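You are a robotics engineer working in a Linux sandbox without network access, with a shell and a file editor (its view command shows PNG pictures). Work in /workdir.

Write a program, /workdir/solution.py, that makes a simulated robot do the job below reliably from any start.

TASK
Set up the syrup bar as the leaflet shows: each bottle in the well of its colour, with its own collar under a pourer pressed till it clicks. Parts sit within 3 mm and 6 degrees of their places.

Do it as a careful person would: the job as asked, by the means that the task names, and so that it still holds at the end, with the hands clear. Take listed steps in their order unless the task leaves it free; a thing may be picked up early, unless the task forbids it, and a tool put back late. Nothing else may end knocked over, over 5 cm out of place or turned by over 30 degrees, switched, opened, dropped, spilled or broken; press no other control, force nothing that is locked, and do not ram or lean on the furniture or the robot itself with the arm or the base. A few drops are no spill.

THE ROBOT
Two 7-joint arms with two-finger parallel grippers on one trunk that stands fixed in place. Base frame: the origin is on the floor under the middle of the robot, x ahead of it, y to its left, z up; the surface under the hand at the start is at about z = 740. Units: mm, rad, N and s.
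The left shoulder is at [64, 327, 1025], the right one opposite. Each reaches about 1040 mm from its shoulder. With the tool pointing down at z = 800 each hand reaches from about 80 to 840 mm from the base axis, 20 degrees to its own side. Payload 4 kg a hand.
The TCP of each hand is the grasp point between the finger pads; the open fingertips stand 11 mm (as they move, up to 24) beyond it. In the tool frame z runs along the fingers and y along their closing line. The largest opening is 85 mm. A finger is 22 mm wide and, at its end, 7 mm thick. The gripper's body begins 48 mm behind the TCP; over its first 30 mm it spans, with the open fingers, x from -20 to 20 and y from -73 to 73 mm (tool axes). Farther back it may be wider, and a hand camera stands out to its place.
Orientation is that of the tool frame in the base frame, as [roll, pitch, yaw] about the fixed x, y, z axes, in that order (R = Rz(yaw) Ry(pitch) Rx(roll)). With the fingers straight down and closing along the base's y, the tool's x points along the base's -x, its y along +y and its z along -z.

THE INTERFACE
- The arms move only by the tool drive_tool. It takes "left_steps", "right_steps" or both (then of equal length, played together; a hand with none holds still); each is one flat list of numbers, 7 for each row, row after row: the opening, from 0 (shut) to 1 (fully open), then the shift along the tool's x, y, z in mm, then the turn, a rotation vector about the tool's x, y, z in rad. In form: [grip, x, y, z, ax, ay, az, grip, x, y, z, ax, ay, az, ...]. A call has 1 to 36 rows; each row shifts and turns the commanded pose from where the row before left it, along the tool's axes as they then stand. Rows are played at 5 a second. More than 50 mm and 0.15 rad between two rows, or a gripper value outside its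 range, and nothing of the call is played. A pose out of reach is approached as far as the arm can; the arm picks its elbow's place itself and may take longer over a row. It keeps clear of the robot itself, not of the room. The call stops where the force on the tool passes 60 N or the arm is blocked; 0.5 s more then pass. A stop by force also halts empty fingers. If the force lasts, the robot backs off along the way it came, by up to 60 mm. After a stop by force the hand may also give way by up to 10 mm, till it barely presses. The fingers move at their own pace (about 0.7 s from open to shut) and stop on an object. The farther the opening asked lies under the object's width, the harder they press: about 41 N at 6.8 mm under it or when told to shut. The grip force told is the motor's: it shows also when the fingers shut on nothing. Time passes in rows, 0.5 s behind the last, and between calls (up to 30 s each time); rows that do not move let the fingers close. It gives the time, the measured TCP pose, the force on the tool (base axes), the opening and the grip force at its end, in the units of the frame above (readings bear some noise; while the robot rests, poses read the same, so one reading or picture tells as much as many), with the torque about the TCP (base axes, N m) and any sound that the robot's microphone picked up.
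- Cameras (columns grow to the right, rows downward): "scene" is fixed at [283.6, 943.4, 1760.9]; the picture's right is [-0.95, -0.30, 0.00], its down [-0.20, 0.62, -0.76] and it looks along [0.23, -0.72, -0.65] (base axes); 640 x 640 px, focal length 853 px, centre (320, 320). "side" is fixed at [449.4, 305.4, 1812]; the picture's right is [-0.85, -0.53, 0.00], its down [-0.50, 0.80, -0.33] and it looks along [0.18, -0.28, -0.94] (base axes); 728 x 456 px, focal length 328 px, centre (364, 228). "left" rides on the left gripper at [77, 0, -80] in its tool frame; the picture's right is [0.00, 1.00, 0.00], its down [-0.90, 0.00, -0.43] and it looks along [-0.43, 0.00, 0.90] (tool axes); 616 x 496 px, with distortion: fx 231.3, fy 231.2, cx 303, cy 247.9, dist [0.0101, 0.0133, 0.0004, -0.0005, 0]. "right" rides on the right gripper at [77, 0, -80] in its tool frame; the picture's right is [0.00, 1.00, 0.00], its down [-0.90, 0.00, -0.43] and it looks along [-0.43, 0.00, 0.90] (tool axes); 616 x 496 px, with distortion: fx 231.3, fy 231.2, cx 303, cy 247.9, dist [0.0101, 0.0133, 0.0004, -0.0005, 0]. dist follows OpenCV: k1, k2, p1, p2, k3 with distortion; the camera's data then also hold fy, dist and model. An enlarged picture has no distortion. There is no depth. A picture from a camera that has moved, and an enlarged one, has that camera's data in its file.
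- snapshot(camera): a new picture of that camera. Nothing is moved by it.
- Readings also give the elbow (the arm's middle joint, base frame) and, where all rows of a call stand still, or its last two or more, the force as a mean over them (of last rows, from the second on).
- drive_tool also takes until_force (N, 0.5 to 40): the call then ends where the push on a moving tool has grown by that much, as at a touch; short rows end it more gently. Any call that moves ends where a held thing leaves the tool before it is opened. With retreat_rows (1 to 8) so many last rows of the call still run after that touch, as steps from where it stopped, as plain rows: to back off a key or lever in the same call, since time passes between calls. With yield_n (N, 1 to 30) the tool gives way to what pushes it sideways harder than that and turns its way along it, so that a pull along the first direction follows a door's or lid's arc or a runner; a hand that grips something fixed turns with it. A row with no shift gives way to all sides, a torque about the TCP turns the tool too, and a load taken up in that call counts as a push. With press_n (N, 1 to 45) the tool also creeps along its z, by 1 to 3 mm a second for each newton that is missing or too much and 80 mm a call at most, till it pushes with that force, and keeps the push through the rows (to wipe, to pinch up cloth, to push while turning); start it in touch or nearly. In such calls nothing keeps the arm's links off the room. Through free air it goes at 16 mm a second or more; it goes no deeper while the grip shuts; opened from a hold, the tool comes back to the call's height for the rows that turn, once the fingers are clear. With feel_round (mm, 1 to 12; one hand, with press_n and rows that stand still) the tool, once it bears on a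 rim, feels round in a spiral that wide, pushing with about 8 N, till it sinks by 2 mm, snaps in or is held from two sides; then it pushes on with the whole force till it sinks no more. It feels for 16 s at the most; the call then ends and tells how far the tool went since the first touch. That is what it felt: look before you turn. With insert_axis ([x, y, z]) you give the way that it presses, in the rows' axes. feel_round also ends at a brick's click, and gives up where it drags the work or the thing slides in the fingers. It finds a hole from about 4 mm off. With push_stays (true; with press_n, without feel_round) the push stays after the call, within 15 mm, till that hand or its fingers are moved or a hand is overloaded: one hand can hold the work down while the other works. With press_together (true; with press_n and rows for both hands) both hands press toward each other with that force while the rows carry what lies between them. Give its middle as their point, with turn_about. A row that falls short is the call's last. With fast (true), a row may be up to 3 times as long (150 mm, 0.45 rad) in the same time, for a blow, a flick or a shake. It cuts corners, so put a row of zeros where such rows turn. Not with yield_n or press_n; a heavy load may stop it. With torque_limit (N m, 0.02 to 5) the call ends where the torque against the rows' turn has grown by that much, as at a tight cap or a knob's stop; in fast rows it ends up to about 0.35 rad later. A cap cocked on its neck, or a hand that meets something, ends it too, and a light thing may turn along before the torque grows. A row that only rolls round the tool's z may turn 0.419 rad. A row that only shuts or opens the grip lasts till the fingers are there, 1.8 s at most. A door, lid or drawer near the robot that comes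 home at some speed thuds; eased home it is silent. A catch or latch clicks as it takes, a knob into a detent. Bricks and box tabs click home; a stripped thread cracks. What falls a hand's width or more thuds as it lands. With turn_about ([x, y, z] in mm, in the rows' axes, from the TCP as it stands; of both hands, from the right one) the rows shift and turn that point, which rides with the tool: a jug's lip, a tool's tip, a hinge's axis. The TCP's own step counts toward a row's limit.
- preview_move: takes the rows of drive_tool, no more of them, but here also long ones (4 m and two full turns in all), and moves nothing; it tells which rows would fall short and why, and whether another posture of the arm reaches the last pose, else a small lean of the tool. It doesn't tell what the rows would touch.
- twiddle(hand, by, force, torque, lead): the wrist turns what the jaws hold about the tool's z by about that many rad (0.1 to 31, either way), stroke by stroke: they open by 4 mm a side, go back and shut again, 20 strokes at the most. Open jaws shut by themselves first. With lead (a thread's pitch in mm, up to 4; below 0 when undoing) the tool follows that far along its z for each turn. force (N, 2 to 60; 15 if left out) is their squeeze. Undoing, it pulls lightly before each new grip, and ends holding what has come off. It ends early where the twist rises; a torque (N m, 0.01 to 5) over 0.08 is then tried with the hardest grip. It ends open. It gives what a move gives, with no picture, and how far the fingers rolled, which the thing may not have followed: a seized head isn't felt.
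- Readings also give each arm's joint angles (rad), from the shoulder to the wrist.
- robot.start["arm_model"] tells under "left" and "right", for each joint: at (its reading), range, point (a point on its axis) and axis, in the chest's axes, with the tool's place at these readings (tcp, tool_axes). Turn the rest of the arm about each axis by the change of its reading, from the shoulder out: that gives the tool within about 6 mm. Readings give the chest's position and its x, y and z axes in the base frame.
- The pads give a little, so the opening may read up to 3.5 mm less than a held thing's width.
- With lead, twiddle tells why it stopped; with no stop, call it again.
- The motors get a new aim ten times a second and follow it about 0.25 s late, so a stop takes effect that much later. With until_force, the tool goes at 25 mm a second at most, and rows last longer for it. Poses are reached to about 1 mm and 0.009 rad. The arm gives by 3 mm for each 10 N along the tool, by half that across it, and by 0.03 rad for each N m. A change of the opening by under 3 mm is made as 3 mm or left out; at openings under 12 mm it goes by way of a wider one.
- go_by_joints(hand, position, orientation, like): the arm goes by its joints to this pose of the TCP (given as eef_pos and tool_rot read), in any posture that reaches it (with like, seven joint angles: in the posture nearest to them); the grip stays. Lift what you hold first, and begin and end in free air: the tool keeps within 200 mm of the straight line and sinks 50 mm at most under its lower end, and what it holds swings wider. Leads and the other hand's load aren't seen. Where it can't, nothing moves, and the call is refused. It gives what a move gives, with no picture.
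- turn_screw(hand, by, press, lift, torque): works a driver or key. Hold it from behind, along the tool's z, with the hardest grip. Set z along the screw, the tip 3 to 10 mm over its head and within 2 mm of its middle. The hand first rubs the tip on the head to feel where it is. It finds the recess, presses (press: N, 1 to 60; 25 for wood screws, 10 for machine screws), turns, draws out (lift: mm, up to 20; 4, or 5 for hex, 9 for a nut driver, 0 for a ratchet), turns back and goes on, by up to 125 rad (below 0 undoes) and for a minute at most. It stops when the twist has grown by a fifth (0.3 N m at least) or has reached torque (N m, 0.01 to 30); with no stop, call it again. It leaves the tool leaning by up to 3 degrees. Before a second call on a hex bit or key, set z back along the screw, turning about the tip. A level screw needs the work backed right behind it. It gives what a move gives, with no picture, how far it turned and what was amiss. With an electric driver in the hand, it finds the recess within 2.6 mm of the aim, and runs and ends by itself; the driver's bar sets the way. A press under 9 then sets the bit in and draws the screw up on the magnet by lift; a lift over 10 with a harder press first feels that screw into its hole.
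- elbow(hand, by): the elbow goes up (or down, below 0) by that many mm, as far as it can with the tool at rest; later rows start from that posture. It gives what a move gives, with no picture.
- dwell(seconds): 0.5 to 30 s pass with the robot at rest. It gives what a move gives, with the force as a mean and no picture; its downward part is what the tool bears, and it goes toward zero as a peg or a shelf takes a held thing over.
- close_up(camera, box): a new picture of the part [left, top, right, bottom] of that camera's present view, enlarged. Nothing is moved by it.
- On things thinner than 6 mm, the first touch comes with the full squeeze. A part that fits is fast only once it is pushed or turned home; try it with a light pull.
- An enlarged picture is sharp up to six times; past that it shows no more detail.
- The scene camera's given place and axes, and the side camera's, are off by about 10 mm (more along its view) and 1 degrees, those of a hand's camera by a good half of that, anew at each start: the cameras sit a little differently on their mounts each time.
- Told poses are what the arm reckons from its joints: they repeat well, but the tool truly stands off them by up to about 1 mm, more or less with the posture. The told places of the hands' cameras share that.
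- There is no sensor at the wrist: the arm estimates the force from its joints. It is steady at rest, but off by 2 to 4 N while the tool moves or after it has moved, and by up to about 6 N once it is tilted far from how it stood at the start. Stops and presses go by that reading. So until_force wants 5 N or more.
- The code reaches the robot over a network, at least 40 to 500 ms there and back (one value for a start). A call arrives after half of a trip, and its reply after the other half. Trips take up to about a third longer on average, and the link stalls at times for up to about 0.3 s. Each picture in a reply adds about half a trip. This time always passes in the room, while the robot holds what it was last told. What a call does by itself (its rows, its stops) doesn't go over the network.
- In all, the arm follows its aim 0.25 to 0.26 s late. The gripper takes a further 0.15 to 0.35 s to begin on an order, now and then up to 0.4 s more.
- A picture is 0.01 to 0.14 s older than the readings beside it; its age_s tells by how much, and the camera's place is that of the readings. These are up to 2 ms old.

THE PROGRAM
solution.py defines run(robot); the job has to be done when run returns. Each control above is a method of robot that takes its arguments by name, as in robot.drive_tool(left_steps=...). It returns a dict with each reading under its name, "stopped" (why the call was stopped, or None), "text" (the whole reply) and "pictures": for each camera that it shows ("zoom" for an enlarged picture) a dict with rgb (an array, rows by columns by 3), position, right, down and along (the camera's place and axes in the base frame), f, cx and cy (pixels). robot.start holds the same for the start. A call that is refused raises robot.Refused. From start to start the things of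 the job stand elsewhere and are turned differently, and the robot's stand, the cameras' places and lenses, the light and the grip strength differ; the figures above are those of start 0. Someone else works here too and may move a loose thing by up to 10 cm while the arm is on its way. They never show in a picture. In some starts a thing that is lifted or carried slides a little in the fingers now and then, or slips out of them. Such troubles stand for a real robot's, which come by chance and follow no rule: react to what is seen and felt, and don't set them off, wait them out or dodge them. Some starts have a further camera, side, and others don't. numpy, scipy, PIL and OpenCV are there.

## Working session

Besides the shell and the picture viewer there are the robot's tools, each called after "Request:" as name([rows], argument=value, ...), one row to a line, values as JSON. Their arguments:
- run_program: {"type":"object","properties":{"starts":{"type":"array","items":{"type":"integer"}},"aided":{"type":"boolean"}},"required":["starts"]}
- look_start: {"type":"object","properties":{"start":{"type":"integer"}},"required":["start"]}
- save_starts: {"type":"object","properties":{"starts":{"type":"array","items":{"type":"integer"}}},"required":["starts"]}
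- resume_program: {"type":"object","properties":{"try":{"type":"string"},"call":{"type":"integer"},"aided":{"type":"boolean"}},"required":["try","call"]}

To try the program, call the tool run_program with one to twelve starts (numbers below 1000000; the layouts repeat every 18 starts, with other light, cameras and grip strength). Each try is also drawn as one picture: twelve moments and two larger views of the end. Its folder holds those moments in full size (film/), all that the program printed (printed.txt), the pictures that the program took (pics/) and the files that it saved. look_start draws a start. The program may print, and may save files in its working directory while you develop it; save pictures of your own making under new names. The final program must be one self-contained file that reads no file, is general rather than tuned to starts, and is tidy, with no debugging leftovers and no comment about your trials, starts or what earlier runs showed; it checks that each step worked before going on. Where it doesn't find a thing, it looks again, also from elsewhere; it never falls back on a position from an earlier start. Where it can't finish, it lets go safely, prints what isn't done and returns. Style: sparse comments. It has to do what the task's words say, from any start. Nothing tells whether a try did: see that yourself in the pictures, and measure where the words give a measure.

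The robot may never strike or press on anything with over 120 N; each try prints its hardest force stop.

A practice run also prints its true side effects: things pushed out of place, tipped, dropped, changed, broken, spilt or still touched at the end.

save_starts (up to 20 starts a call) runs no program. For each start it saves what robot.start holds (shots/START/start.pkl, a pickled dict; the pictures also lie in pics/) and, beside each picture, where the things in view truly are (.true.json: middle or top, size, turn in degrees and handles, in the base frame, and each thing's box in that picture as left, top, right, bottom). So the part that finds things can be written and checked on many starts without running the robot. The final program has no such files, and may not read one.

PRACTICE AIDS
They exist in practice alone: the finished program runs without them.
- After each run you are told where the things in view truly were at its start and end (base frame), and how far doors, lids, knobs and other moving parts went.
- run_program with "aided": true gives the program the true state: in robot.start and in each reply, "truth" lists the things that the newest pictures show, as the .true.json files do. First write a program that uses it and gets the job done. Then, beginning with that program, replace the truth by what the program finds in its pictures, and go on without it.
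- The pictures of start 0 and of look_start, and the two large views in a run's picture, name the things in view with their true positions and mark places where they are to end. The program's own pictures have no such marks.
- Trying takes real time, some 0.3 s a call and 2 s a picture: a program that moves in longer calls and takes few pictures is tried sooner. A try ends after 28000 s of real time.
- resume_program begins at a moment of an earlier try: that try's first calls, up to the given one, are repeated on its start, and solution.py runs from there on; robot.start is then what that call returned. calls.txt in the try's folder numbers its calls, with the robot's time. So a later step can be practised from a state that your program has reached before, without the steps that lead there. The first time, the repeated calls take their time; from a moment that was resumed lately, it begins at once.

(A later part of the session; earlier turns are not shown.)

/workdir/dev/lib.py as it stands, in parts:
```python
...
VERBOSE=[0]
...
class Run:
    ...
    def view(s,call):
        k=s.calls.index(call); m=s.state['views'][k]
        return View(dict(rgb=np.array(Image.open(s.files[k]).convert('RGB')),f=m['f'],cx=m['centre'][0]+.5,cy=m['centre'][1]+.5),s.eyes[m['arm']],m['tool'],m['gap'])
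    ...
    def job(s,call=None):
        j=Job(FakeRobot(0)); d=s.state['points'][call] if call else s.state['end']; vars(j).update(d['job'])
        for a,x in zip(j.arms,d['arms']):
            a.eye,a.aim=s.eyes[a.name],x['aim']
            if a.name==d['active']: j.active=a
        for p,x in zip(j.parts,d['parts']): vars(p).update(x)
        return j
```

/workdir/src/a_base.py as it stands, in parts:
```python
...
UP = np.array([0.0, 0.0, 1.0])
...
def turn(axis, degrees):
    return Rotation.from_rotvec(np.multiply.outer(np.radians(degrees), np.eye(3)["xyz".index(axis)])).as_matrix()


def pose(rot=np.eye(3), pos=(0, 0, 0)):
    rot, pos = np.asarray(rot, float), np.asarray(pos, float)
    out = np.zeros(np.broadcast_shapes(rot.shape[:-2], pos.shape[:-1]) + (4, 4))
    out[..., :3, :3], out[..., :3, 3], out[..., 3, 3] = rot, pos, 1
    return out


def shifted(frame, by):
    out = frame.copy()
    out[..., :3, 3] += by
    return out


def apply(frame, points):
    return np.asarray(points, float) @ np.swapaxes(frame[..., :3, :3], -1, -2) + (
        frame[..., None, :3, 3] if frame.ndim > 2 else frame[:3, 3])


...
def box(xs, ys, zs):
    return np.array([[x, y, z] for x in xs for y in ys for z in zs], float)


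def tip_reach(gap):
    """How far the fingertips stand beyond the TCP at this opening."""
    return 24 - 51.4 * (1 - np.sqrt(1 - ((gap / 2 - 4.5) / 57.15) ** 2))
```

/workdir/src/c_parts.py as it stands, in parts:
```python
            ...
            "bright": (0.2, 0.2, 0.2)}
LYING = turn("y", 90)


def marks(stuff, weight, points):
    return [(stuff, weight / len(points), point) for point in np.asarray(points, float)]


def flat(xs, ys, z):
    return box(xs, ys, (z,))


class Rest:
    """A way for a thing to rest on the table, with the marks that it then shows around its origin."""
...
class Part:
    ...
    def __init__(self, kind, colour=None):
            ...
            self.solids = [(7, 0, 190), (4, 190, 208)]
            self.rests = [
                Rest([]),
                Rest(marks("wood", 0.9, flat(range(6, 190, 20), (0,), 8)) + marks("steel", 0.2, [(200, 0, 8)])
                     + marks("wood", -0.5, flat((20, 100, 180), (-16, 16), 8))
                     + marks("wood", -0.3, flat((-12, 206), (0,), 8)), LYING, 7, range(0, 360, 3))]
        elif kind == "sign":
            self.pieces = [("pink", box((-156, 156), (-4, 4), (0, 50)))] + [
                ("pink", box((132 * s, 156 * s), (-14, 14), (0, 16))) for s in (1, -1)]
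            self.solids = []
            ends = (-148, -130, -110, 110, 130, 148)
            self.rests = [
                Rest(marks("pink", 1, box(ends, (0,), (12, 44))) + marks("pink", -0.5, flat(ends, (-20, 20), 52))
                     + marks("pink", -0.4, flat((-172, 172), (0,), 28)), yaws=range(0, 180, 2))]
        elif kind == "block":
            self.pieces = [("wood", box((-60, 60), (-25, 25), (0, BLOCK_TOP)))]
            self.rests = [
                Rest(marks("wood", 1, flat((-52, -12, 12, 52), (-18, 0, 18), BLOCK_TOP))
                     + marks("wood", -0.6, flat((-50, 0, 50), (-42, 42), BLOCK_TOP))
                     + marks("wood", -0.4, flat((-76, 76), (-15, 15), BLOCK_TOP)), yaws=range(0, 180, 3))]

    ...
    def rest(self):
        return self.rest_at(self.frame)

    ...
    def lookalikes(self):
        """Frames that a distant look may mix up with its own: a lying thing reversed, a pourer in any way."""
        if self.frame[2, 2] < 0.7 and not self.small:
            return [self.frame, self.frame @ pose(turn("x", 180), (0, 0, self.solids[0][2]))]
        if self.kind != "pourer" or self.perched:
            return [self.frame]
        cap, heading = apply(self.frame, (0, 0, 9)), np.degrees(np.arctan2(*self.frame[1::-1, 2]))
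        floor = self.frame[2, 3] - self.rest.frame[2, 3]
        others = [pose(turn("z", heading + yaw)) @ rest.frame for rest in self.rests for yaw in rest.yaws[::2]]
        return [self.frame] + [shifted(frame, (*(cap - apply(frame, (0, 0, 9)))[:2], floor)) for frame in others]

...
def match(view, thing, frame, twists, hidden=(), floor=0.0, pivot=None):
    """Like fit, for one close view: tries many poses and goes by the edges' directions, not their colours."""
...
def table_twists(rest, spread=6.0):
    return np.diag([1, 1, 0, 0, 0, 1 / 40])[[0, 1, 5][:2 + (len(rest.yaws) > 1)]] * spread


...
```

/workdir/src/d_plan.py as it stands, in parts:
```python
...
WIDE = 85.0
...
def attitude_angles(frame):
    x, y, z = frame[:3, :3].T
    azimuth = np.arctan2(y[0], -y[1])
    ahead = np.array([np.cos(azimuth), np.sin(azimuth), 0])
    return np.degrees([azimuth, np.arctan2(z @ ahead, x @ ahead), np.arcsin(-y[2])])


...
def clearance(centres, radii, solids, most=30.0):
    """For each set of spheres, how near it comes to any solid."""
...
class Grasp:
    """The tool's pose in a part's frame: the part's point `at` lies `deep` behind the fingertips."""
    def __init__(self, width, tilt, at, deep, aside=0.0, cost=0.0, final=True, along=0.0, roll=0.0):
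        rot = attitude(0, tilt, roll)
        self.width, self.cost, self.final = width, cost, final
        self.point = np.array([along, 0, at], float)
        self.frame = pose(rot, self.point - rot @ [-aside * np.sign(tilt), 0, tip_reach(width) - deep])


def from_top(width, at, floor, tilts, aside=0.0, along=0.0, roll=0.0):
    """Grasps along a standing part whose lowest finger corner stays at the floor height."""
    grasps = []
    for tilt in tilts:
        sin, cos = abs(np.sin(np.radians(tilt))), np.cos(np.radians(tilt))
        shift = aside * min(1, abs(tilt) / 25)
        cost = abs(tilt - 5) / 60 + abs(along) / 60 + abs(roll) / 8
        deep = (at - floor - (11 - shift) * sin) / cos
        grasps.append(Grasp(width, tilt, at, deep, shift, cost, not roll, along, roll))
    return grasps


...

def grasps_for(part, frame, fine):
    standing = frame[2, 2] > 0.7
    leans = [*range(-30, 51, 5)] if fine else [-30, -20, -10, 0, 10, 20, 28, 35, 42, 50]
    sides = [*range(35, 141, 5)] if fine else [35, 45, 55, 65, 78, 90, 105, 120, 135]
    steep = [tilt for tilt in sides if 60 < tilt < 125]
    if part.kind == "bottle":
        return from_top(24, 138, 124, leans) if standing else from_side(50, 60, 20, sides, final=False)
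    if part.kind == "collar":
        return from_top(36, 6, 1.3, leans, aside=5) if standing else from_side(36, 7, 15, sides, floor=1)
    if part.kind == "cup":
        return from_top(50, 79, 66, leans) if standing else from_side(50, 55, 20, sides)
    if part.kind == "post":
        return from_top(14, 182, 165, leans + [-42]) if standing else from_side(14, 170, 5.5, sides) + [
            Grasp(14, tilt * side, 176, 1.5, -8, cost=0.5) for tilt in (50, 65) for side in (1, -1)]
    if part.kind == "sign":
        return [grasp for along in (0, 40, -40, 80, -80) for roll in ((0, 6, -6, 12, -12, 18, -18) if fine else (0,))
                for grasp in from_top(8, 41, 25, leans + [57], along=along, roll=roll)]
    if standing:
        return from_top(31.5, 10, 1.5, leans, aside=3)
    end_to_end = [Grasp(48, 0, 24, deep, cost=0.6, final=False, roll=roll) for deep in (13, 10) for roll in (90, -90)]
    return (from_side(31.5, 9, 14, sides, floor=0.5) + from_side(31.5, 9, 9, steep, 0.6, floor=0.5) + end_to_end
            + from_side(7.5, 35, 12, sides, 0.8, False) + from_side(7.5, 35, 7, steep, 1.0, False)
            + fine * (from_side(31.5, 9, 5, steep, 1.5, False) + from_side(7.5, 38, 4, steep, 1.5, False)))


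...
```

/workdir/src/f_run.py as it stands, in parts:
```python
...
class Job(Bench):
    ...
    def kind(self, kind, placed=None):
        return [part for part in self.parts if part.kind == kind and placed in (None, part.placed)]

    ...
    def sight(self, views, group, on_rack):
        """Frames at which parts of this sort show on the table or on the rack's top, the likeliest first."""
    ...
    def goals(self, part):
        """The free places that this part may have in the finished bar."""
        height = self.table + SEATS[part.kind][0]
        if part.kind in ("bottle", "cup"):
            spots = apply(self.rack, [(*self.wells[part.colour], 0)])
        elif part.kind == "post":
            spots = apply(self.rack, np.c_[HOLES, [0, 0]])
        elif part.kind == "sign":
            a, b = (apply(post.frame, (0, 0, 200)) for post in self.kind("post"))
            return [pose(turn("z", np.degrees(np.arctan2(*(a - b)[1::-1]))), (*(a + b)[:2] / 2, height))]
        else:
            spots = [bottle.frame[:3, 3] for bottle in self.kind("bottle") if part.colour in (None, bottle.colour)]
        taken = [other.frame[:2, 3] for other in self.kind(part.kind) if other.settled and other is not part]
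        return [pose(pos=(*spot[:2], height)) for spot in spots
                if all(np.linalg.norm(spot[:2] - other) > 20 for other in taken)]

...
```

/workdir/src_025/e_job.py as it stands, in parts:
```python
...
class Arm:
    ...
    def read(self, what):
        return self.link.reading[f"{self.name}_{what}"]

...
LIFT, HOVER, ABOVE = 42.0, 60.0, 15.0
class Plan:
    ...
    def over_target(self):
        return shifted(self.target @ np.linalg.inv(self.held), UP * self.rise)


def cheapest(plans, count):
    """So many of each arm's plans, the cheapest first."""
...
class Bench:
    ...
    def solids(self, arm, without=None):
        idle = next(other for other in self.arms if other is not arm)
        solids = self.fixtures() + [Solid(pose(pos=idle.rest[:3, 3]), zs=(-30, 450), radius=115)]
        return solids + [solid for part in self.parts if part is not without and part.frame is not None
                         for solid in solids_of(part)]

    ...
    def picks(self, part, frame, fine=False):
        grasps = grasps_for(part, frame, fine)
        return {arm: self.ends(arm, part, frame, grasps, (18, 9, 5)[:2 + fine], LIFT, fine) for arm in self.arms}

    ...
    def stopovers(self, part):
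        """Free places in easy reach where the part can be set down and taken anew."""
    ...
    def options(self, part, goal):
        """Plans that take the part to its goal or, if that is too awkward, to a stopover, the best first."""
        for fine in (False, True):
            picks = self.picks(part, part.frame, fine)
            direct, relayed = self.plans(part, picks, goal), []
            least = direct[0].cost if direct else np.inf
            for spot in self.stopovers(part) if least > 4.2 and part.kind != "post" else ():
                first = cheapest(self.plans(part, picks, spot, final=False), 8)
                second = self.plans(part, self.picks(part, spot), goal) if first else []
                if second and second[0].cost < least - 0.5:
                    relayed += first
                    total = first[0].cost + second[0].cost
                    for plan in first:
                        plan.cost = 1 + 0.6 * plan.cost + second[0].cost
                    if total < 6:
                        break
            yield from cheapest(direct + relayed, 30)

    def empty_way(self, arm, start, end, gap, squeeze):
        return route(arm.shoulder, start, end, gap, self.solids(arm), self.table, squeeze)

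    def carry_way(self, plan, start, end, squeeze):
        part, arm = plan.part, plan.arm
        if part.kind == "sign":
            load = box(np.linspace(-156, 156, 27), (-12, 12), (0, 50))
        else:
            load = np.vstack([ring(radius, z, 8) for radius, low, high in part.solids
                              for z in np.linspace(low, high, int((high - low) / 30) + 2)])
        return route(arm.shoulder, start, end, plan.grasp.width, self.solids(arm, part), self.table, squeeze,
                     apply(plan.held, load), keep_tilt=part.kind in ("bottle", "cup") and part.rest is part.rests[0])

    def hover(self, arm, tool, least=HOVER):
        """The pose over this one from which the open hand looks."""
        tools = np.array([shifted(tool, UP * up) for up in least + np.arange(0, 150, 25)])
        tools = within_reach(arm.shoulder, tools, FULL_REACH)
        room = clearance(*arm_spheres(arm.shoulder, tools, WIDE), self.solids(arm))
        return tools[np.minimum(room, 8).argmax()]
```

View /workdir/v/m.png

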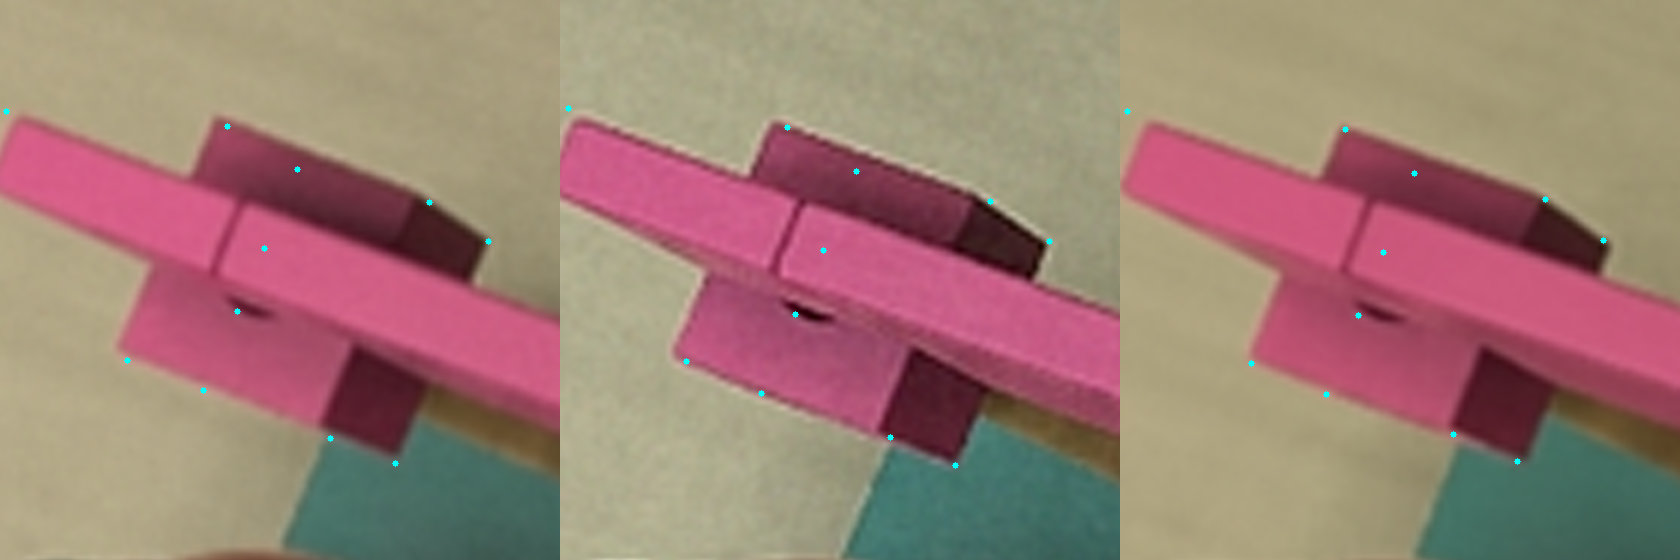

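```bash
cd /workdir; python3 - <<'E'
def sub(f,a,b):
    s=open(f).read(); assert s.count(a)==1,(f,a,s.count(a)); open(f,'w').write(s.replace(a,b))
a,c,d,e,f='src/a_base.py','src/c_parts.py','src/d_plan.py','src/e_job.py','src/f_run.py'
sub(c,'LYING = turn("y", 90)\n','LYING, FALLEN = turn("y", 90), turn("x", -107.9)\n')
sub(c,'(-14, 14), (0, 16)))','(-14, 14), (0, 19)))')
sub(c,'''                     + marks("pink", -0.4, flat((-172, 172), (0,), 28)), yaws=range(0, 180, 2))]
''','''                     + marks("pink", -0.4, flat((-172, 172), (0,), 28)), yaws=range(0, 180, 2)),
                Rest(marks("pink", 0.5, flat(ends, (6,), 21)) + marks("pink", 0.5, flat(ends, (39,), 11))
                     + marks("pink", -0.5, flat(ends, (-20, 62), 11))
                     + marks("pink", -0.4, flat((-172, 172), (22,), 11)), FALLEN, 19.2, range(0, 360, 2))]
''')
sub(c,'''        if self.frame[2, 2] < 0.7 and not self.small:
''','''        if self.kind in ("bottle", "cup", "post") and self.frame[2, 2] < 0.7:
''')
sub(d,'''def grasps_for(part''','''def fallen_sign_grasps():
    """Grasps at a foot's corner, by which it can be stood up, and across its panel, by which it can be moved."""
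    grasps = []
    for end, lean, side in product((144, -144), (44, 49, 54, 59), (1, -1)):
        sin, cos = np.sin(np.radians(lean)), np.cos(np.radians(lean))
        tip = (end, -side * (4.8 + 11 * cos), 1.2 + 11 * sin)
        grasps.append(Grasp(24, lean * side, 0, 0, final=False).moved(pose(turn("z", 90), tip)))
    for azimuth in (0, 180):
        middle = pose(FALLEN.T) @ pose(turn("z", azimuth), (0, 23.8, -19.2))
        grasps += [grasp.moved(middle) for grasp in from_top(50, 10, 1.2, (-20, 0, 15, 30), final=False)]
    return grasps


def grasps_for(part''')
sub(d,'''    if part.kind == "sign":
        return [grasp for along''','''    if part.kind == "sign" and not standing:
        return fallen_sign_grasps()
    if part.kind == "sign":
        return [grasp for along''')
sub(d,'''tip_reach(width) - deep])

''','''tip_reach(width) - deep])

    def moved(self, by):
        self.point, self.frame = apply(by, self.point), by @ self.frame
        return self

''')
sub(d,'def from_top(width, at, floor, tilts, aside=0.0, along=0.0, roll=0.0):','def from_top(width, at, floor, tilts, aside=0.0, along=0.0, roll=0.0, final=True):')
sub(d,'cost, not roll, along, roll))','cost, final and not roll, along, roll))')
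sub(e,'''            yield from cheapest(direct + relayed, 30)
''','''            yield from cheapest(direct + relayed, 30)
            if part.kind == "sign" and part.rest is not part.rests[0]:
                return (yield from self.shifts(part, picks))

    def shifts(self, part, picks):
        """Plans that lay a fallen sign down where it can be stood up."""
        plans = []
        for spot, yaw in product(self.stopovers(part), (0, 180)):
            lying = spot @ pose(turn("z", yaw)) @ part.rest.frame
            for second in self.plans(part, self.picks(part, lying), spot, final=False)[:1]:
                for plan in self.plans(part, picks, lying, final=False):
                    plan.cost += second.cost
                    plans.append(plan)
        return cheapest(plans, 12)
''')
E
cd dev; export OMP_NUM_THREADS=1; cat > t37.py <<'E'
from sim import *
r=Run('020_start35'); j=r.job(max(c for c in r.state['points'] if c<690)); p=j.kind('sign')[0]
VERBOSE[0]=1
for lo,hi in ((696,739),(750,793),(811,854)):
    t0=time.time(); f=j.sight([r.view(c) for c in r.calls if lo<=c<=hi],[p],False)[0]; print(round(time.time()-t0),f[:3,3],f[:3,2])
print(match(r.view(801),p,f,table_twists(p.rests[1],2.5)))
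for name in ('026_start37','026_start42','026_start43','023_start39'):
    r2=Run(name); cp=min(r2.state['points']); j2=r2.job(cp); j2.sight([v for v in (r2.view(c) for c in r2.calls if c<=cp) if v.f<250],j2.kind('sign'),False)
VERBOSE[0]=0
rng=np.random.default_rng(0); j.active=None
poses=[f]
while len(poses)<14:
    F=pose(turn('z',rng.uniform(0,360)),(rng.uniform(330,850),j.rack[1,3]+rng.uniform(-520,300),j.table))@p.rests[1].frame
    pts=apply(F,box(np.linspace(-156,156,20),(0,),(0,25,50)))
    if clearance(pts[None],3.0,j.solids(j.arms[0],p))[0]>0 or 0: poses.append(F)
for F in poses:
    p.frame=F; out=f'{F[:2,3].round()} top {np.degrees(np.arctan2(F[1,2],F[0,2])):.0f}: '; t0=time.time()
    for it in range(5):
        ok=False
        for k,pl in enumerate(j.options(p,j.goals(p)[0])):
            H=j.hover(pl.arm,pl.pick,max(HOVER,j.table+180-pl.pick[2,3]))
            if j.empty_way(pl.arm,pl.arm.rest,H,WIDE,10) is not None and j.carry_way(pl,shifted(pl.pick,UP*LIFT),pl.over_target(),10) is not None: ok=True; break
        if not ok: out+='FAIL'; break
        out+=f"{pl.arm.name[0]} w{pl.grasp.width} {pl.cost:.1f}#{k} t{attitude_angles(pl.pick)[1]:.0f}/{attitude_angles(pl.place)[1]:.0f}; "; p.frame=pl.target
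        if pl.final: break
    print(out,round(time.time()-t0),flush=True)
E
python3 t37.py
```

```text
seen sign  [(0.72, 830.0, -118.1, 0), (0.48, 841.6, -117.3, 1), (0.39, 873.9, -116.6, 0)]
3 [ 830.05 -118.06  758.79] [ 0.95  0.03 -0.31]
seen sign  [(0.69, 829.7, -117.9, 0), (0.47, 842.2, -117.6, 1), (0.32, 874.4, -117.0, 0)]
3 [ 829.72 -117.93  758.79] [ 0.95  0.03 -0.31]
seen sign  [(0.63, 833.2, -118.9, 0), (0.44, 845.5, -119.5, 1), (0.28, 877.4, -118.2, 0)]
3 [ 833.2  -118.87  758.79] [ 0.95  0.03 -0.31]
(array([[   0.03,   -0.31,    0.95,  830.3 ],
       [  -1.  ,   -0.01,    0.03, -119.63],
       [   0.  ,   -0.95,   -0.31,  758.79],
       [   0.  ,    0.  ,    0.  ,    1.  ]]), 0.886275644305349)
seen sign  [(0.72, 795.1, -147.8, 1), (0.27, 785.1, -145.7, 0), (0.26, 836.9, -156.3, 0)]
seen sign  [(0.75, 684.1, -374.6, 1), (0.42, 710.7, -373.3, 1), (0.39, 683.6, -362.5, 0)]
seen sign  [(0.72, 583.0, -522.7, 1), (0.29, 584.9, -521.3, 0), (0.25, 578.1, -567.0, 0)]
seen sign  [(0.73, 650.3, -444.6, 1), (0.36, 649.8, -433.2, 0), (0.26, 651.7, -485.2, 0)]
[ 833. -119.] top 2: FAIL 1
[ 470. -486.] top -41: r w50 3.1#5 t-0/-0; r w24 5.6#0 t64/-44; l w8 3.2#0 t50/50;  2
[ 754. -518.] top 67: r w24 5.4#0 t-49/59; l w8 3.1#0 t57/57;  0
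[347.  79.] top 39: l w24 5.2#0 t-49/59; r w8 3.2#0 t57/57;  0
[ 550. -497.] top -162: r w24 5.2#0 t-49/59; l w8 3.1#0 t57/57;  0
[530. 298.] top -48: l w24 5.2#0 t-49/59; r w8 3.2#0 t57/57;  0
[ 532. -409.] top -22: r w50 3.0#0 t-0/-0; r w24 5.6#0 t64/-44; l w8 3.2#0 t50/50;  1
[448.  -9.] top 50: l w24 5.8#0 t-49/59; r w8 3.2#0 t42/42;  0
[ 408. -150.] top -149: l w24 5.3#0 t-49/59; r w8 3.2#0 t57/57;  0
[ 450. -477.] top 17: r w24 5.1#0 t-49/59; l w8 3.1#0 t57/57;  0
[ 433. -445.] top -124: r w24 5.7#0 t64/-44; l w8 3.2#0 t50/50;  0
[390.  78.] top 66: l w24 5.3#0 t-49/59; r w8 3.2#0 t57/57;  0
[840. 265.] top 41: l w50 4.2#0 t30/30; r w24 6.0#0 t64/-44; l w8 3.9#0 t42/42;  1
[ 810. -302.] top 19: FAIL 1
```

```bash
cd /workdir; ls; wc -l src/*.py; cat dev/build.py; cat dev/wrap.py
```

```text
dev
pics
runs
shots
show.py
solution.py
src
src_014
src_017
src_021
src_025
start0
v
   75 src/a_base.py
  241 src/b_see.py
  298 src/c_parts.py
  312 src/d_plan.py
  287 src/e_job.py
  557 src/f_run.py
 1770 total
import glob,sys
def build(dev=True,out='/workdir/solution.py'):
    s='\n\n'.join(open(f).read() for f in sorted(glob.glob('/workdir/src/*.py')))
    if dev: s+='\n\n'+open('/workdir/dev/wrap.py').read()
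    else: s=''.join(l for l in s.splitlines(True) if not l.rstrip().endswith('#dev'))
    compile(s,out,'exec'); open(out,'w').write(s)
if __name__=='__main__': build(dev='final' not in sys.argv)
import pickle, glob, traceback, time, os
np.set_printoptions(suppress=True, linewidth=250, precision=1, legacy="1.25")
STATE = {"calls": 0, "views": [], "points": {}, "job": None, "fits": [], "truth": {}}
LOG = open("log.txt", "w")


def log(*a):
    print(STATE["calls"], *a, file=LOG, flush=True)


def count_call(reply):
    STATE["calls"] += 1
    if reply.get("truth") and "zoom" in reply.get("pictures", {}):
        STATE["truth"][STATE["calls"]] = reply["truth"]


def note_fit(what, part, frame, start, share, pivot=None):
    STATE["fits"].append((STATE["calls"], part.kind, part.colour, frame, what, start, share, pivot))


def notes(r):
    return [l[:150] for l in r["text"].split("\n") if not l.startswith(("clock", "left_", "right_", "chest", "left joints", "right joints"))]


def keep(v):
    STATE["views"].append(dict(call=STATE["calls"], tool=v.tool, gap=v.gap, f=v.f, centre=v.centre,
                               arm=[a.name for a in STATE["job"].arms if a.eye is v.eye][0]))


def snapshot_of(job):
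    return dict(clock=job.link.reading["clock"], clicks=job.link.clicks,
                job={k: v for k, v in vars(job).items() if k not in ("link", "arms", "parts", "active")},
                active=job.active and job.active.name,
                arms=[dict(mount=a.eye.mount, gain=a.eye.gain, opening=a.opening, aim=a.aim) for a in job.arms],
                parts=[{k: v for k, v in vars(p).items() if k not in ("pieces", "circles", "solids", "rests")} for p in job.parts])


def checkpoint(job):
    STATE["points"][STATE["calls"]] = pickle.loads(pickle.dumps(snapshot_of(job)))
    log("== checkpoint", job.link.reading["clock"])


_run, _init = run, Job.__init__


def _remember(self, robot):
    _init(self, robot)
    STATE["job"] = self


Job.__init__ = _remember


def run(robot):
    t0 = time.time()
    try:
        if robot.start["clock"] > 0:
            tr, call = open("/workdir/dev/resume.txt").read().split()
            s = pickle.load(open(glob.glob(f"/workdir/runs/{tr}*/state.pkl")[0], "rb"))["points"][int(call)]
            robot.start["pictures"] = pickle.load(open("/workdir/shots/0/start.pkl", "rb"))["pictures"]
            job = Job(robot)
            STATE["calls"] = int(call)
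            vars(job).update(s["job"])
            job.link.clicks = s["clicks"]
            for a, d in zip(job.arms, s["arms"]):
                a.eye.mount, a.eye.gain, a.opening, a.aim = d["mount"], d["gain"], d["opening"], d["aim"]
                if a.name == s["active"]:
                    job.active = a
            for p, d in zip(job.parts, s["parts"]):
                vars(p).update(d)
            job.work()
        else:
            _run(robot)
    except BaseException:
        log(traceback.format_exc())
        print(traceback.format_exc()[-300:])
    finally:
        job = STATE.pop("job")
        STATE["end"] = snapshot_of(job)
        pickle.dump(STATE, open("state.pkl", "wb"))
        print("calls", STATE["calls"], "clock", job.link.reading["clock"], "real", round(time.time() - t0), "surveys", job.surveys)
```

```bash
cd /workdir; cat src/a_base.py src/b_see.py
```

```text
"""Sets up the syrup bar: bottles, collars, pourers, straw cup, posts and sign, in this order."""
from itertools import chain, product

import cv2
import numpy as np
from scipy.ndimage import gaussian_filter1d, map_coordinates
from scipy.optimize import linear_sum_assignment
from scipy.spatial.transform import Rotation

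UP = np.array([0.0, 0.0, 1.0])
TABLE = 740.0
FLAVOURS = ("red", "yellow", "green", "purple", "blue")

# In the rack's frame: origin on the table amid the wells, x toward the post holes.
RACK_TOP, WELL_FLOOR, BLOCK_TOP = 35.0, 6.0, 30.0
RACK_FRONT, RACK_BACK, RACK_END = -61.8, 71.8, 221.8
TABLE_FRONT, TABLE_BACK, TABLE_END = -470.0, 320.0, 650.0
WELLS = np.array([[0.0, (2.5 - i) * 72] for i in range(6)])
HOLES = np.array([[56.0, 144.0], [56.0, -144.0]])


def unit(v):
    return v / np.maximum(np.linalg.norm(v, axis=-1, keepdims=True), 1e-9)


def dot(a, b):
    return (a * b).sum(-1)


def turn(axis, degrees):
    return Rotation.from_rotvec(np.multiply.outer(np.radians(degrees), np.eye(3)["xyz".index(axis)])).as_matrix()


def pose(rot=np.eye(3), pos=(0, 0, 0)):
    rot, pos = np.asarray(rot, float), np.asarray(pos, float)
    out = np.zeros(np.broadcast_shapes(rot.shape[:-2], pos.shape[:-1]) + (4, 4))
    out[..., :3, :3], out[..., :3, 3], out[..., 3, 3] = rot, pos, 1
    return out


def shifted(frame, by):
    out = frame.copy()
    out[..., :3, 3] += by
    return out


def apply(frame, points):
    return np.asarray(points, float) @ np.swapaxes(frame[..., :3, :3], -1, -2) + (
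        frame[..., None, :3, 3] if frame.ndim > 2 else frame[:3, 3])


def angle_between(a, b):
    return np.degrees(np.arccos(np.clip((dot(a[..., :3, :3], b[..., :3, :3]).sum(-1) - 1) / 2, -1, 1)))


def angle_about(a, b, axis):
    return np.degrees(np.arctan2(dot(np.cross(a, b), axis), dot(a, b)))


def ring(radius, z, count=32):
    t = np.arange(count) * 2 * np.pi / count
    return np.c_[radius * np.cos(t), radius * np.sin(t), np.full(count, float(z))]


def lathe(*profile):
    return np.vstack([ring(radius, z) for radius, z in profile])


def box(xs, ys, zs):
    return np.array([[x, y, z] for x in xs for y in ys for z in zs], float)


def tip_reach(gap):
    """How far the fingertips stand beyond the TCP at this opening."""
    return 24 - 51.4 * (1 - np.sqrt(1 - ((gap / 2 - 4.5) / 57.15) ** 2))
CAMERA_AT = np.array([77.0, 0.0, -80.0])
CAMERA_AXES = np.array([[0, 1, 0], [-1, 0, 0], [0, 0, 1]]) @ turn("y", 25.5)

# Hue range in degrees and least saturation, once the table's colour is balanced.
HUES = {"red": (-8, 18, 0.36), "yellow": (41, 66, 0.45), "green": (88, 148, 0.25), "purple": (250, 310, 0.18),
        "blue": (196, 235, 0.2), "teal": (153, 192, 0.3), "pink": (318, 352, 0.33), "wood": (18, 40, 0.4)}


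class Eye:
    """What is learnt about one hand camera: its offset on the mount and its colour gains."""

    def __init__(self):
        self.mount = np.zeros(6)
        self.gain = np.ones(3)


class View:
    def __init__(self, picture, eye, tool, gap):
        self.rgb, self.eye, self.tool, self.gap = picture["rgb"], eye, tool, gap
        self.f = picture["f"]
        self.centre = np.array([picture["cx"], picture["cy"]]) - 0.5
        self.place, self.axes = apply(tool, CAMERA_AT), CAMERA_AXES @ tool[:3, :3].T
        self.size = np.array(self.rgb.shape[1::-1])
        self.maps = {}

    def camera(self):
        mount = self.eye.mount
        return self.place + mount[:3] @ self.axes, cv2.Rodrigues(mount[3:])[0] @ self.axes

    def project(self, points):
        place, axes = self.camera()
        q = (points - place) @ axes.T
        return q[..., :2] / np.maximum(q[..., 2:], 5.0) * self.f + self.centre

    def faces(self, point):
        return dot(point - self.place, self.axes[2]) > 40

    def scale(self, points):
        place, axes = self.camera()
        return self.f / np.maximum((points - place) @ axes[2], 5.0)

    def gradient(self, points, normal):
        """Pixels that each point's image goes along its normal for a mm's shift along x, y and z."""
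        uv = self.project(points)
        return np.stack([dot(self.project(points + 0.01 * e) - uv, normal) * 100 for e in np.eye(3)], -1)

    def across(self, points, tangent, side):
        """Image normals of edges that run along tangent, pointing toward side."""
        uv = self.project(points)
        normal = unit(self.project(points + 0.1 * tangent) - uv)[:, ::-1] * [1, -1]
        return normal * np.sign(dot(self.project(points + 0.1 * side) - uv, normal))[:, None]

    def sample(self, image, points):
        """The image's values where these points show, NaN outside of it."""
        uv = self.project(points).astype(np.float32)
        flat = uv.reshape(-1, uv.shape[-2], 2) if uv.ndim > 2 else uv[None]
        out = cv2.remap(image, flat, None, cv2.INTER_LINEAR, borderValue=(np.nan,) * 4)
        return out.reshape(uv.shape[:-1] + image.shape[2:])

    def cover(self, hulls, margin):
        """The pixels that these convex bodies cover, each widened by the margin in mm."""
        mask = np.zeros(self.rgb.shape[:2], np.uint8)
        place, axes = self.camera()
        for points in hulls:
            if ((points - place) @ axes[2]).max() > 10:
                hull = cv2.convexHull(self.project(points).clip(-2e4, 2e4).astype(np.int32))
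                cv2.fillConvexPoly(mask, hull, 1)
                cv2.polylines(mask, [hull], True, 1, int(2 * margin * np.median(self.scale(points)) + 1))
        return mask > 0

    def map(self, name):
        """The balanced picture, a mix of its channels, a mask, or how much each pixel looks like the named stuff."""
        image = self.maps.pop(name) if name in self.maps else self.make_map(name)
        self.maps = dict([*self.maps.items()][-7:] + [(name, image)])
        return image

    def make_map(self, name):
        if name == "rgb":
            return cv2.GaussianBlur(self.rgb * self.eye.gain.astype(np.float32), (0, 0), 0.6)
        if isinstance(name, tuple):
            return self.map("rgb") @ np.float32(name)
        if name == "hsv":
            return cv2.cvtColor(self.map("rgb"), cv2.COLOR_RGB2HSV)
        if name == "hand":
            return self.cover([apply(self.tool, hull) for hull in finger_hulls(self.gap)], 1.2)
        if name == "edges":
            return edge_distances(cv2.GaussianBlur(np.sqrt(self.map("rgb")), (0, 0), 1.1))
        hue, sat, val = cv2.split(self.map("hsv"))
        if name == "dark":
            return ramp(val, 0.62, 0.42) * ramp(sat, 0.45, 0.3)
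        if name == "steel":
            return ramp(sat, 0.19, 0.11)
        if name == "straws":
            pink, teal = (cv2.GaussianBlur(ramp(abs(hue - middle), 32, 24) * ramp(sat, 0.12, 0.22), (0, 0), self.f / 45)
                          for middle in (326, 160))
            return ramp(np.minimum(pink, teal), 0.01, 0.09)
        low, high, least = HUES[name]
        if name in ("yellow", "wood"):
            hue = hue + 10 * ramp(sat, 0.66, 0.78)
        off = abs((hue - (low + high) / 2 + 180) % 360 - 180) - (high - low) / 2
        return ramp(off, 2.5, -2.5) * ramp(sat, least - 0.06, least + 0.06) * ramp(val, 0.1, 0.2)


def edge_distances(image):
    """For each of twelve directions, every pixel's distance to the nearest edge that faces that way."""
    dx, dy = (cv2.Sobel(image, cv2.CV_32F, *order) * 1000 for order in ((1, 0), (0, 1)))
    edge = cv2.Canny(dx.astype(np.int16), dy.astype(np.int16), 55, 100, L2gradient=True) > 0
    facing = np.arctan2((2 * dx * dy).sum(-1), (dx * dx - dy * dy).sum(-1))
    return np.array([cv2.distanceTransform(np.uint8(~edge | (np.cos(facing - k * np.pi / 6) < 0.8)), cv2.DIST_L2, 5)
                     for k in range(12)])


def ramp(value, zero, one):
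    return np.clip((value - zero) / (one - zero), 0, 1)


def finger_hulls(gap):
    """Convex bodies in the tool frame that make up the fingers and the palm."""
    half, tip = gap / 2, tip_reach(gap)
    hulls = [box((-20, 20), (-38, 38), (-50, -70))]
    for side in (1, -1):
        hulls += [hull * [1, side, 1] for hull in (
            np.vstack([box((-11, 8.5), (half, half + 7.5), (tip,)), box((-11, 11), (half, half + 7.5), (tip - 38,))]),
            box((-8, 8), (half + 5, half + 13.5), (tip - 6, tip - 40)),
            np.vstack([box((-9, 9), (half + 3, half + 17), (tip - 30,)),
                       box((-10, 10), (half, half + 29), (tip - 41, tip - 55))]),
            np.vstack([box((-20, 20), (half - 1, half + 14), (tip - 37,)), box((-20, 20), (4, 22), (-62,))]),
            np.vstack([box((-12, 12), (half + 10, half + 29), (tip - 43,)), box((-12, 12), (45, 70), (-75,))]))]
    return hulls


def grid(xs, ys, z):
    x, y = np.meshgrid(xs, ys, indexing="ij")
    return np.stack([x, y, np.full(x.shape, float(z))], -1)


def balance(views):
    """Sets a camera's gains so that the table top shows in its true colour at brightness 1."""
    points = grid(np.arange(340, 860, 8.0), np.arange(-500, 500, 8.0), TABLE)
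    seen = np.vstack([v.sample(v.rgb.astype(np.float32), points).reshape(-1, 3) for v in views])
    seen = seen[np.isfinite(seen[:, 0])]
    seen = seen[(seen.min(1) > 0.55 * seen.max(1)) & (seen[:, 1] > 60) & (seen.max(1) < 250)]
    level = np.median(seen[:, 1])
    views[0].eye.gain = np.array([1.05, 1, 0.8]) / np.median(seen / seen[:, 1:2], 0) / level


def find_edges(image, uv, normal, reach):
    """Offset along each normal to the steepest rise of the image, with that slope and the value past it."""
    steps = np.arange(-reach - 2, reach + 2.1, 0.5)
    at = uv[:, None] + normal[:, None] * steps[:, None]
    line = map_coordinates(image, [at[..., 1], at[..., 0]], order=1, cval=np.nan)
    slope = gaussian_filter1d(line, 2, axis=1, order=1)
    slope[~np.isfinite(line).all(1)] = 0
    rows = np.arange(len(uv))
    best = slope[:, 4:-4].argmax(1) + 4
    before, peak, after = (slope[rows, best + d] for d in (-1, 0, 1))
    fine = 0.25 * (before - after) / np.minimum(before - 2 * peak + after, -1e-9)
    peak = np.where((peak >= before) & (peak >= after), peak, 0)
    return steps[best] + fine.clip(-0.5, 0.5), peak, line[rows, best + 4]


def rack_edges():
    """Points on the edges of the rack's top, each with the direction toward the teal side."""
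    circle = ring(1, 0, 40)
    points = [circle * 25.68 + [*at, 0] for at in WELLS] + [circle[::2] * 7.41 + [*at, 0] for at in HOLES]
    inward = [circle] * 6 + [circle[::2]] * 2
    for a, b, count, way in (((RACK_BACK, -215), (RACK_BACK, 215), 40, (-1, 0)),
                             ((RACK_FRONT, -215), (RACK_FRONT, 215), 40, (1, 0)),
                             ((-55, RACK_END), (65, RACK_END), 14, (0, -1)),
                             ((-55, -RACK_END), (65, -RACK_END), 14, (0, 1))):
        points.append(np.linspace([*a, 0], [*b, 0], count))
        inward.append(np.tile([*way, 0], (count, 1)))
    return np.vstack(points) + UP * RACK_TOP, np.vstack(inward)


def fingertip_edges(gap):
    """Points on the fingertips' outline in the tool frame, with each edge's direction and its outer side."""
    points, tangent, side = [], [], []
    tip, half = tip_reach(gap), gap / 2 - 0.12
    for s in (1, -1):
        for a, b, out in (((8.45, half + 1.5, tip), (8.45, half + 5, tip), (1, 0, 1)),
                          ((8, half, tip), (-8, half, tip), (0, -1, 0)),
                          ((-11, half, tip - 3), (-11, half, tip - 25), (0, -1, 0))):
            line = np.linspace(a, b, 8) * [1, s, 1]
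            points.append(line)
            tangent.append(np.tile(unit(line[-1] - line[0]), (8, 1)))
            side.append(np.tile(np.multiply(out, [1, s, 1]), (8, 1)))
    return np.vstack(points), np.vstack(tangent), np.vstack(side)


def calibrate(views, rack):
    """Fits the rack's pose and the cameras' mounts to the edges of the rack and of the fingertips."""
    points, inward = rack_edges()
    eyes = list({id(v.eye): v.eye for v in views}.values())
    rack = rack.copy()
    wobble = np.zeros((len(views), 6))
    spread = np.r_[50, 50, 10, 1, np.tile([8, 8, 8, 0.015, 0.015, 0.015], len(eyes)),
                   np.tile([0.4, 0.4, 0.4, 0.001, 0.001, 0.001], len(views))]
    for reach in (22, 16, 12, 8, 6, 4, 3, 2, 1.5, 1.5):
        frame = pose(turn("z", rack[3]), rack[:3])
        blocks = []
        for k, view in enumerate(views):
            place, axes = view.camera()
            rgb = view.map("rgb")
            world, way = apply(frame, points), inward @ frame[:3, :3].T
            world += wobble[k, :3] + np.cross(wobble[k, 3:], world - place)
            sets = [(world, np.cross(way, UP), way, rgb[..., 1] - 0.8 * rgb[..., 0], 0.01, 0.28)]
            if reach < 10:
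                tips, tangent, side = fingertip_edges(view.gap)
                rot = view.tool[:3, :3].T
                sets.append((apply(view.tool, tips), tangent @ rot, side @ rot, rgb[..., 1], 0.04, 0.55))
            for on_finger, (at, tangent, side, image, least_slope, least_past) in enumerate(sets):
                normal, scale = view.across(at, tangent, side), view.scale(at)
                offset, slope, past = find_edges(image, view.project(at), normal, max(3, int(reach * np.median(scale))))
                ok = (slope > least_slope) & (past > least_past)
                at, g = at[ok], view.gradient(at[ok], normal[ok])
                spin = np.cross(at - place, g)
                jac = np.zeros((len(at), len(spread)))
                jac[:, 4 + 6 * eyes.index(view.eye):][:, :6] = np.c_[-g @ axes.T, spin @ axes.T]
                if not on_finger:
                    jac[:, :4] = np.c_[g, np.cross(at - rack[:3], g)[:, 2]]
                    jac[:, 4 + 6 * (len(eyes) + k):][:, :6] = np.c_[g, spin]
                blocks.append((jac, offset[ok], np.maximum(reach / 4 * scale[ok], 0.5)))
        jac, offset, sigma = (np.concatenate(part) for part in zip(*blocks))
        held = np.r_[0, 0, rack[2] - TABLE, 0, np.concatenate([eye.mount for eye in eyes]), wobble.ravel()]
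        step, rest = solve(jac, offset, sigma, held, spread)
        rack += step[:4] * [1, 1, 1, 180 / np.pi]
        for k, eye in enumerate(eyes):
            eye.mount = eye.mount + step[4 + 6 * k:][:6]
        wobble += step[4 + 6 * len(eyes):].reshape(-1, 6)
    return pose(turn("z", rack[3]), rack[:3]), np.mean(abs(rest) < 1)


def solve(jac, offset, sigma, held, spread):
    """A robust Gauss-Newton step for parameters that now lie at held, with a prior of that spread about zero."""
    rest = offset
    for _ in range(6):
        weighed = jac.T / (sigma ** 2 + rest ** 2) / 4
        step = np.linalg.solve(weighed @ jac + np.diag(spread ** -2.0), weighed @ offset - held / spread ** 2)
        rest = offset - jac @ step
    return step, rest
```

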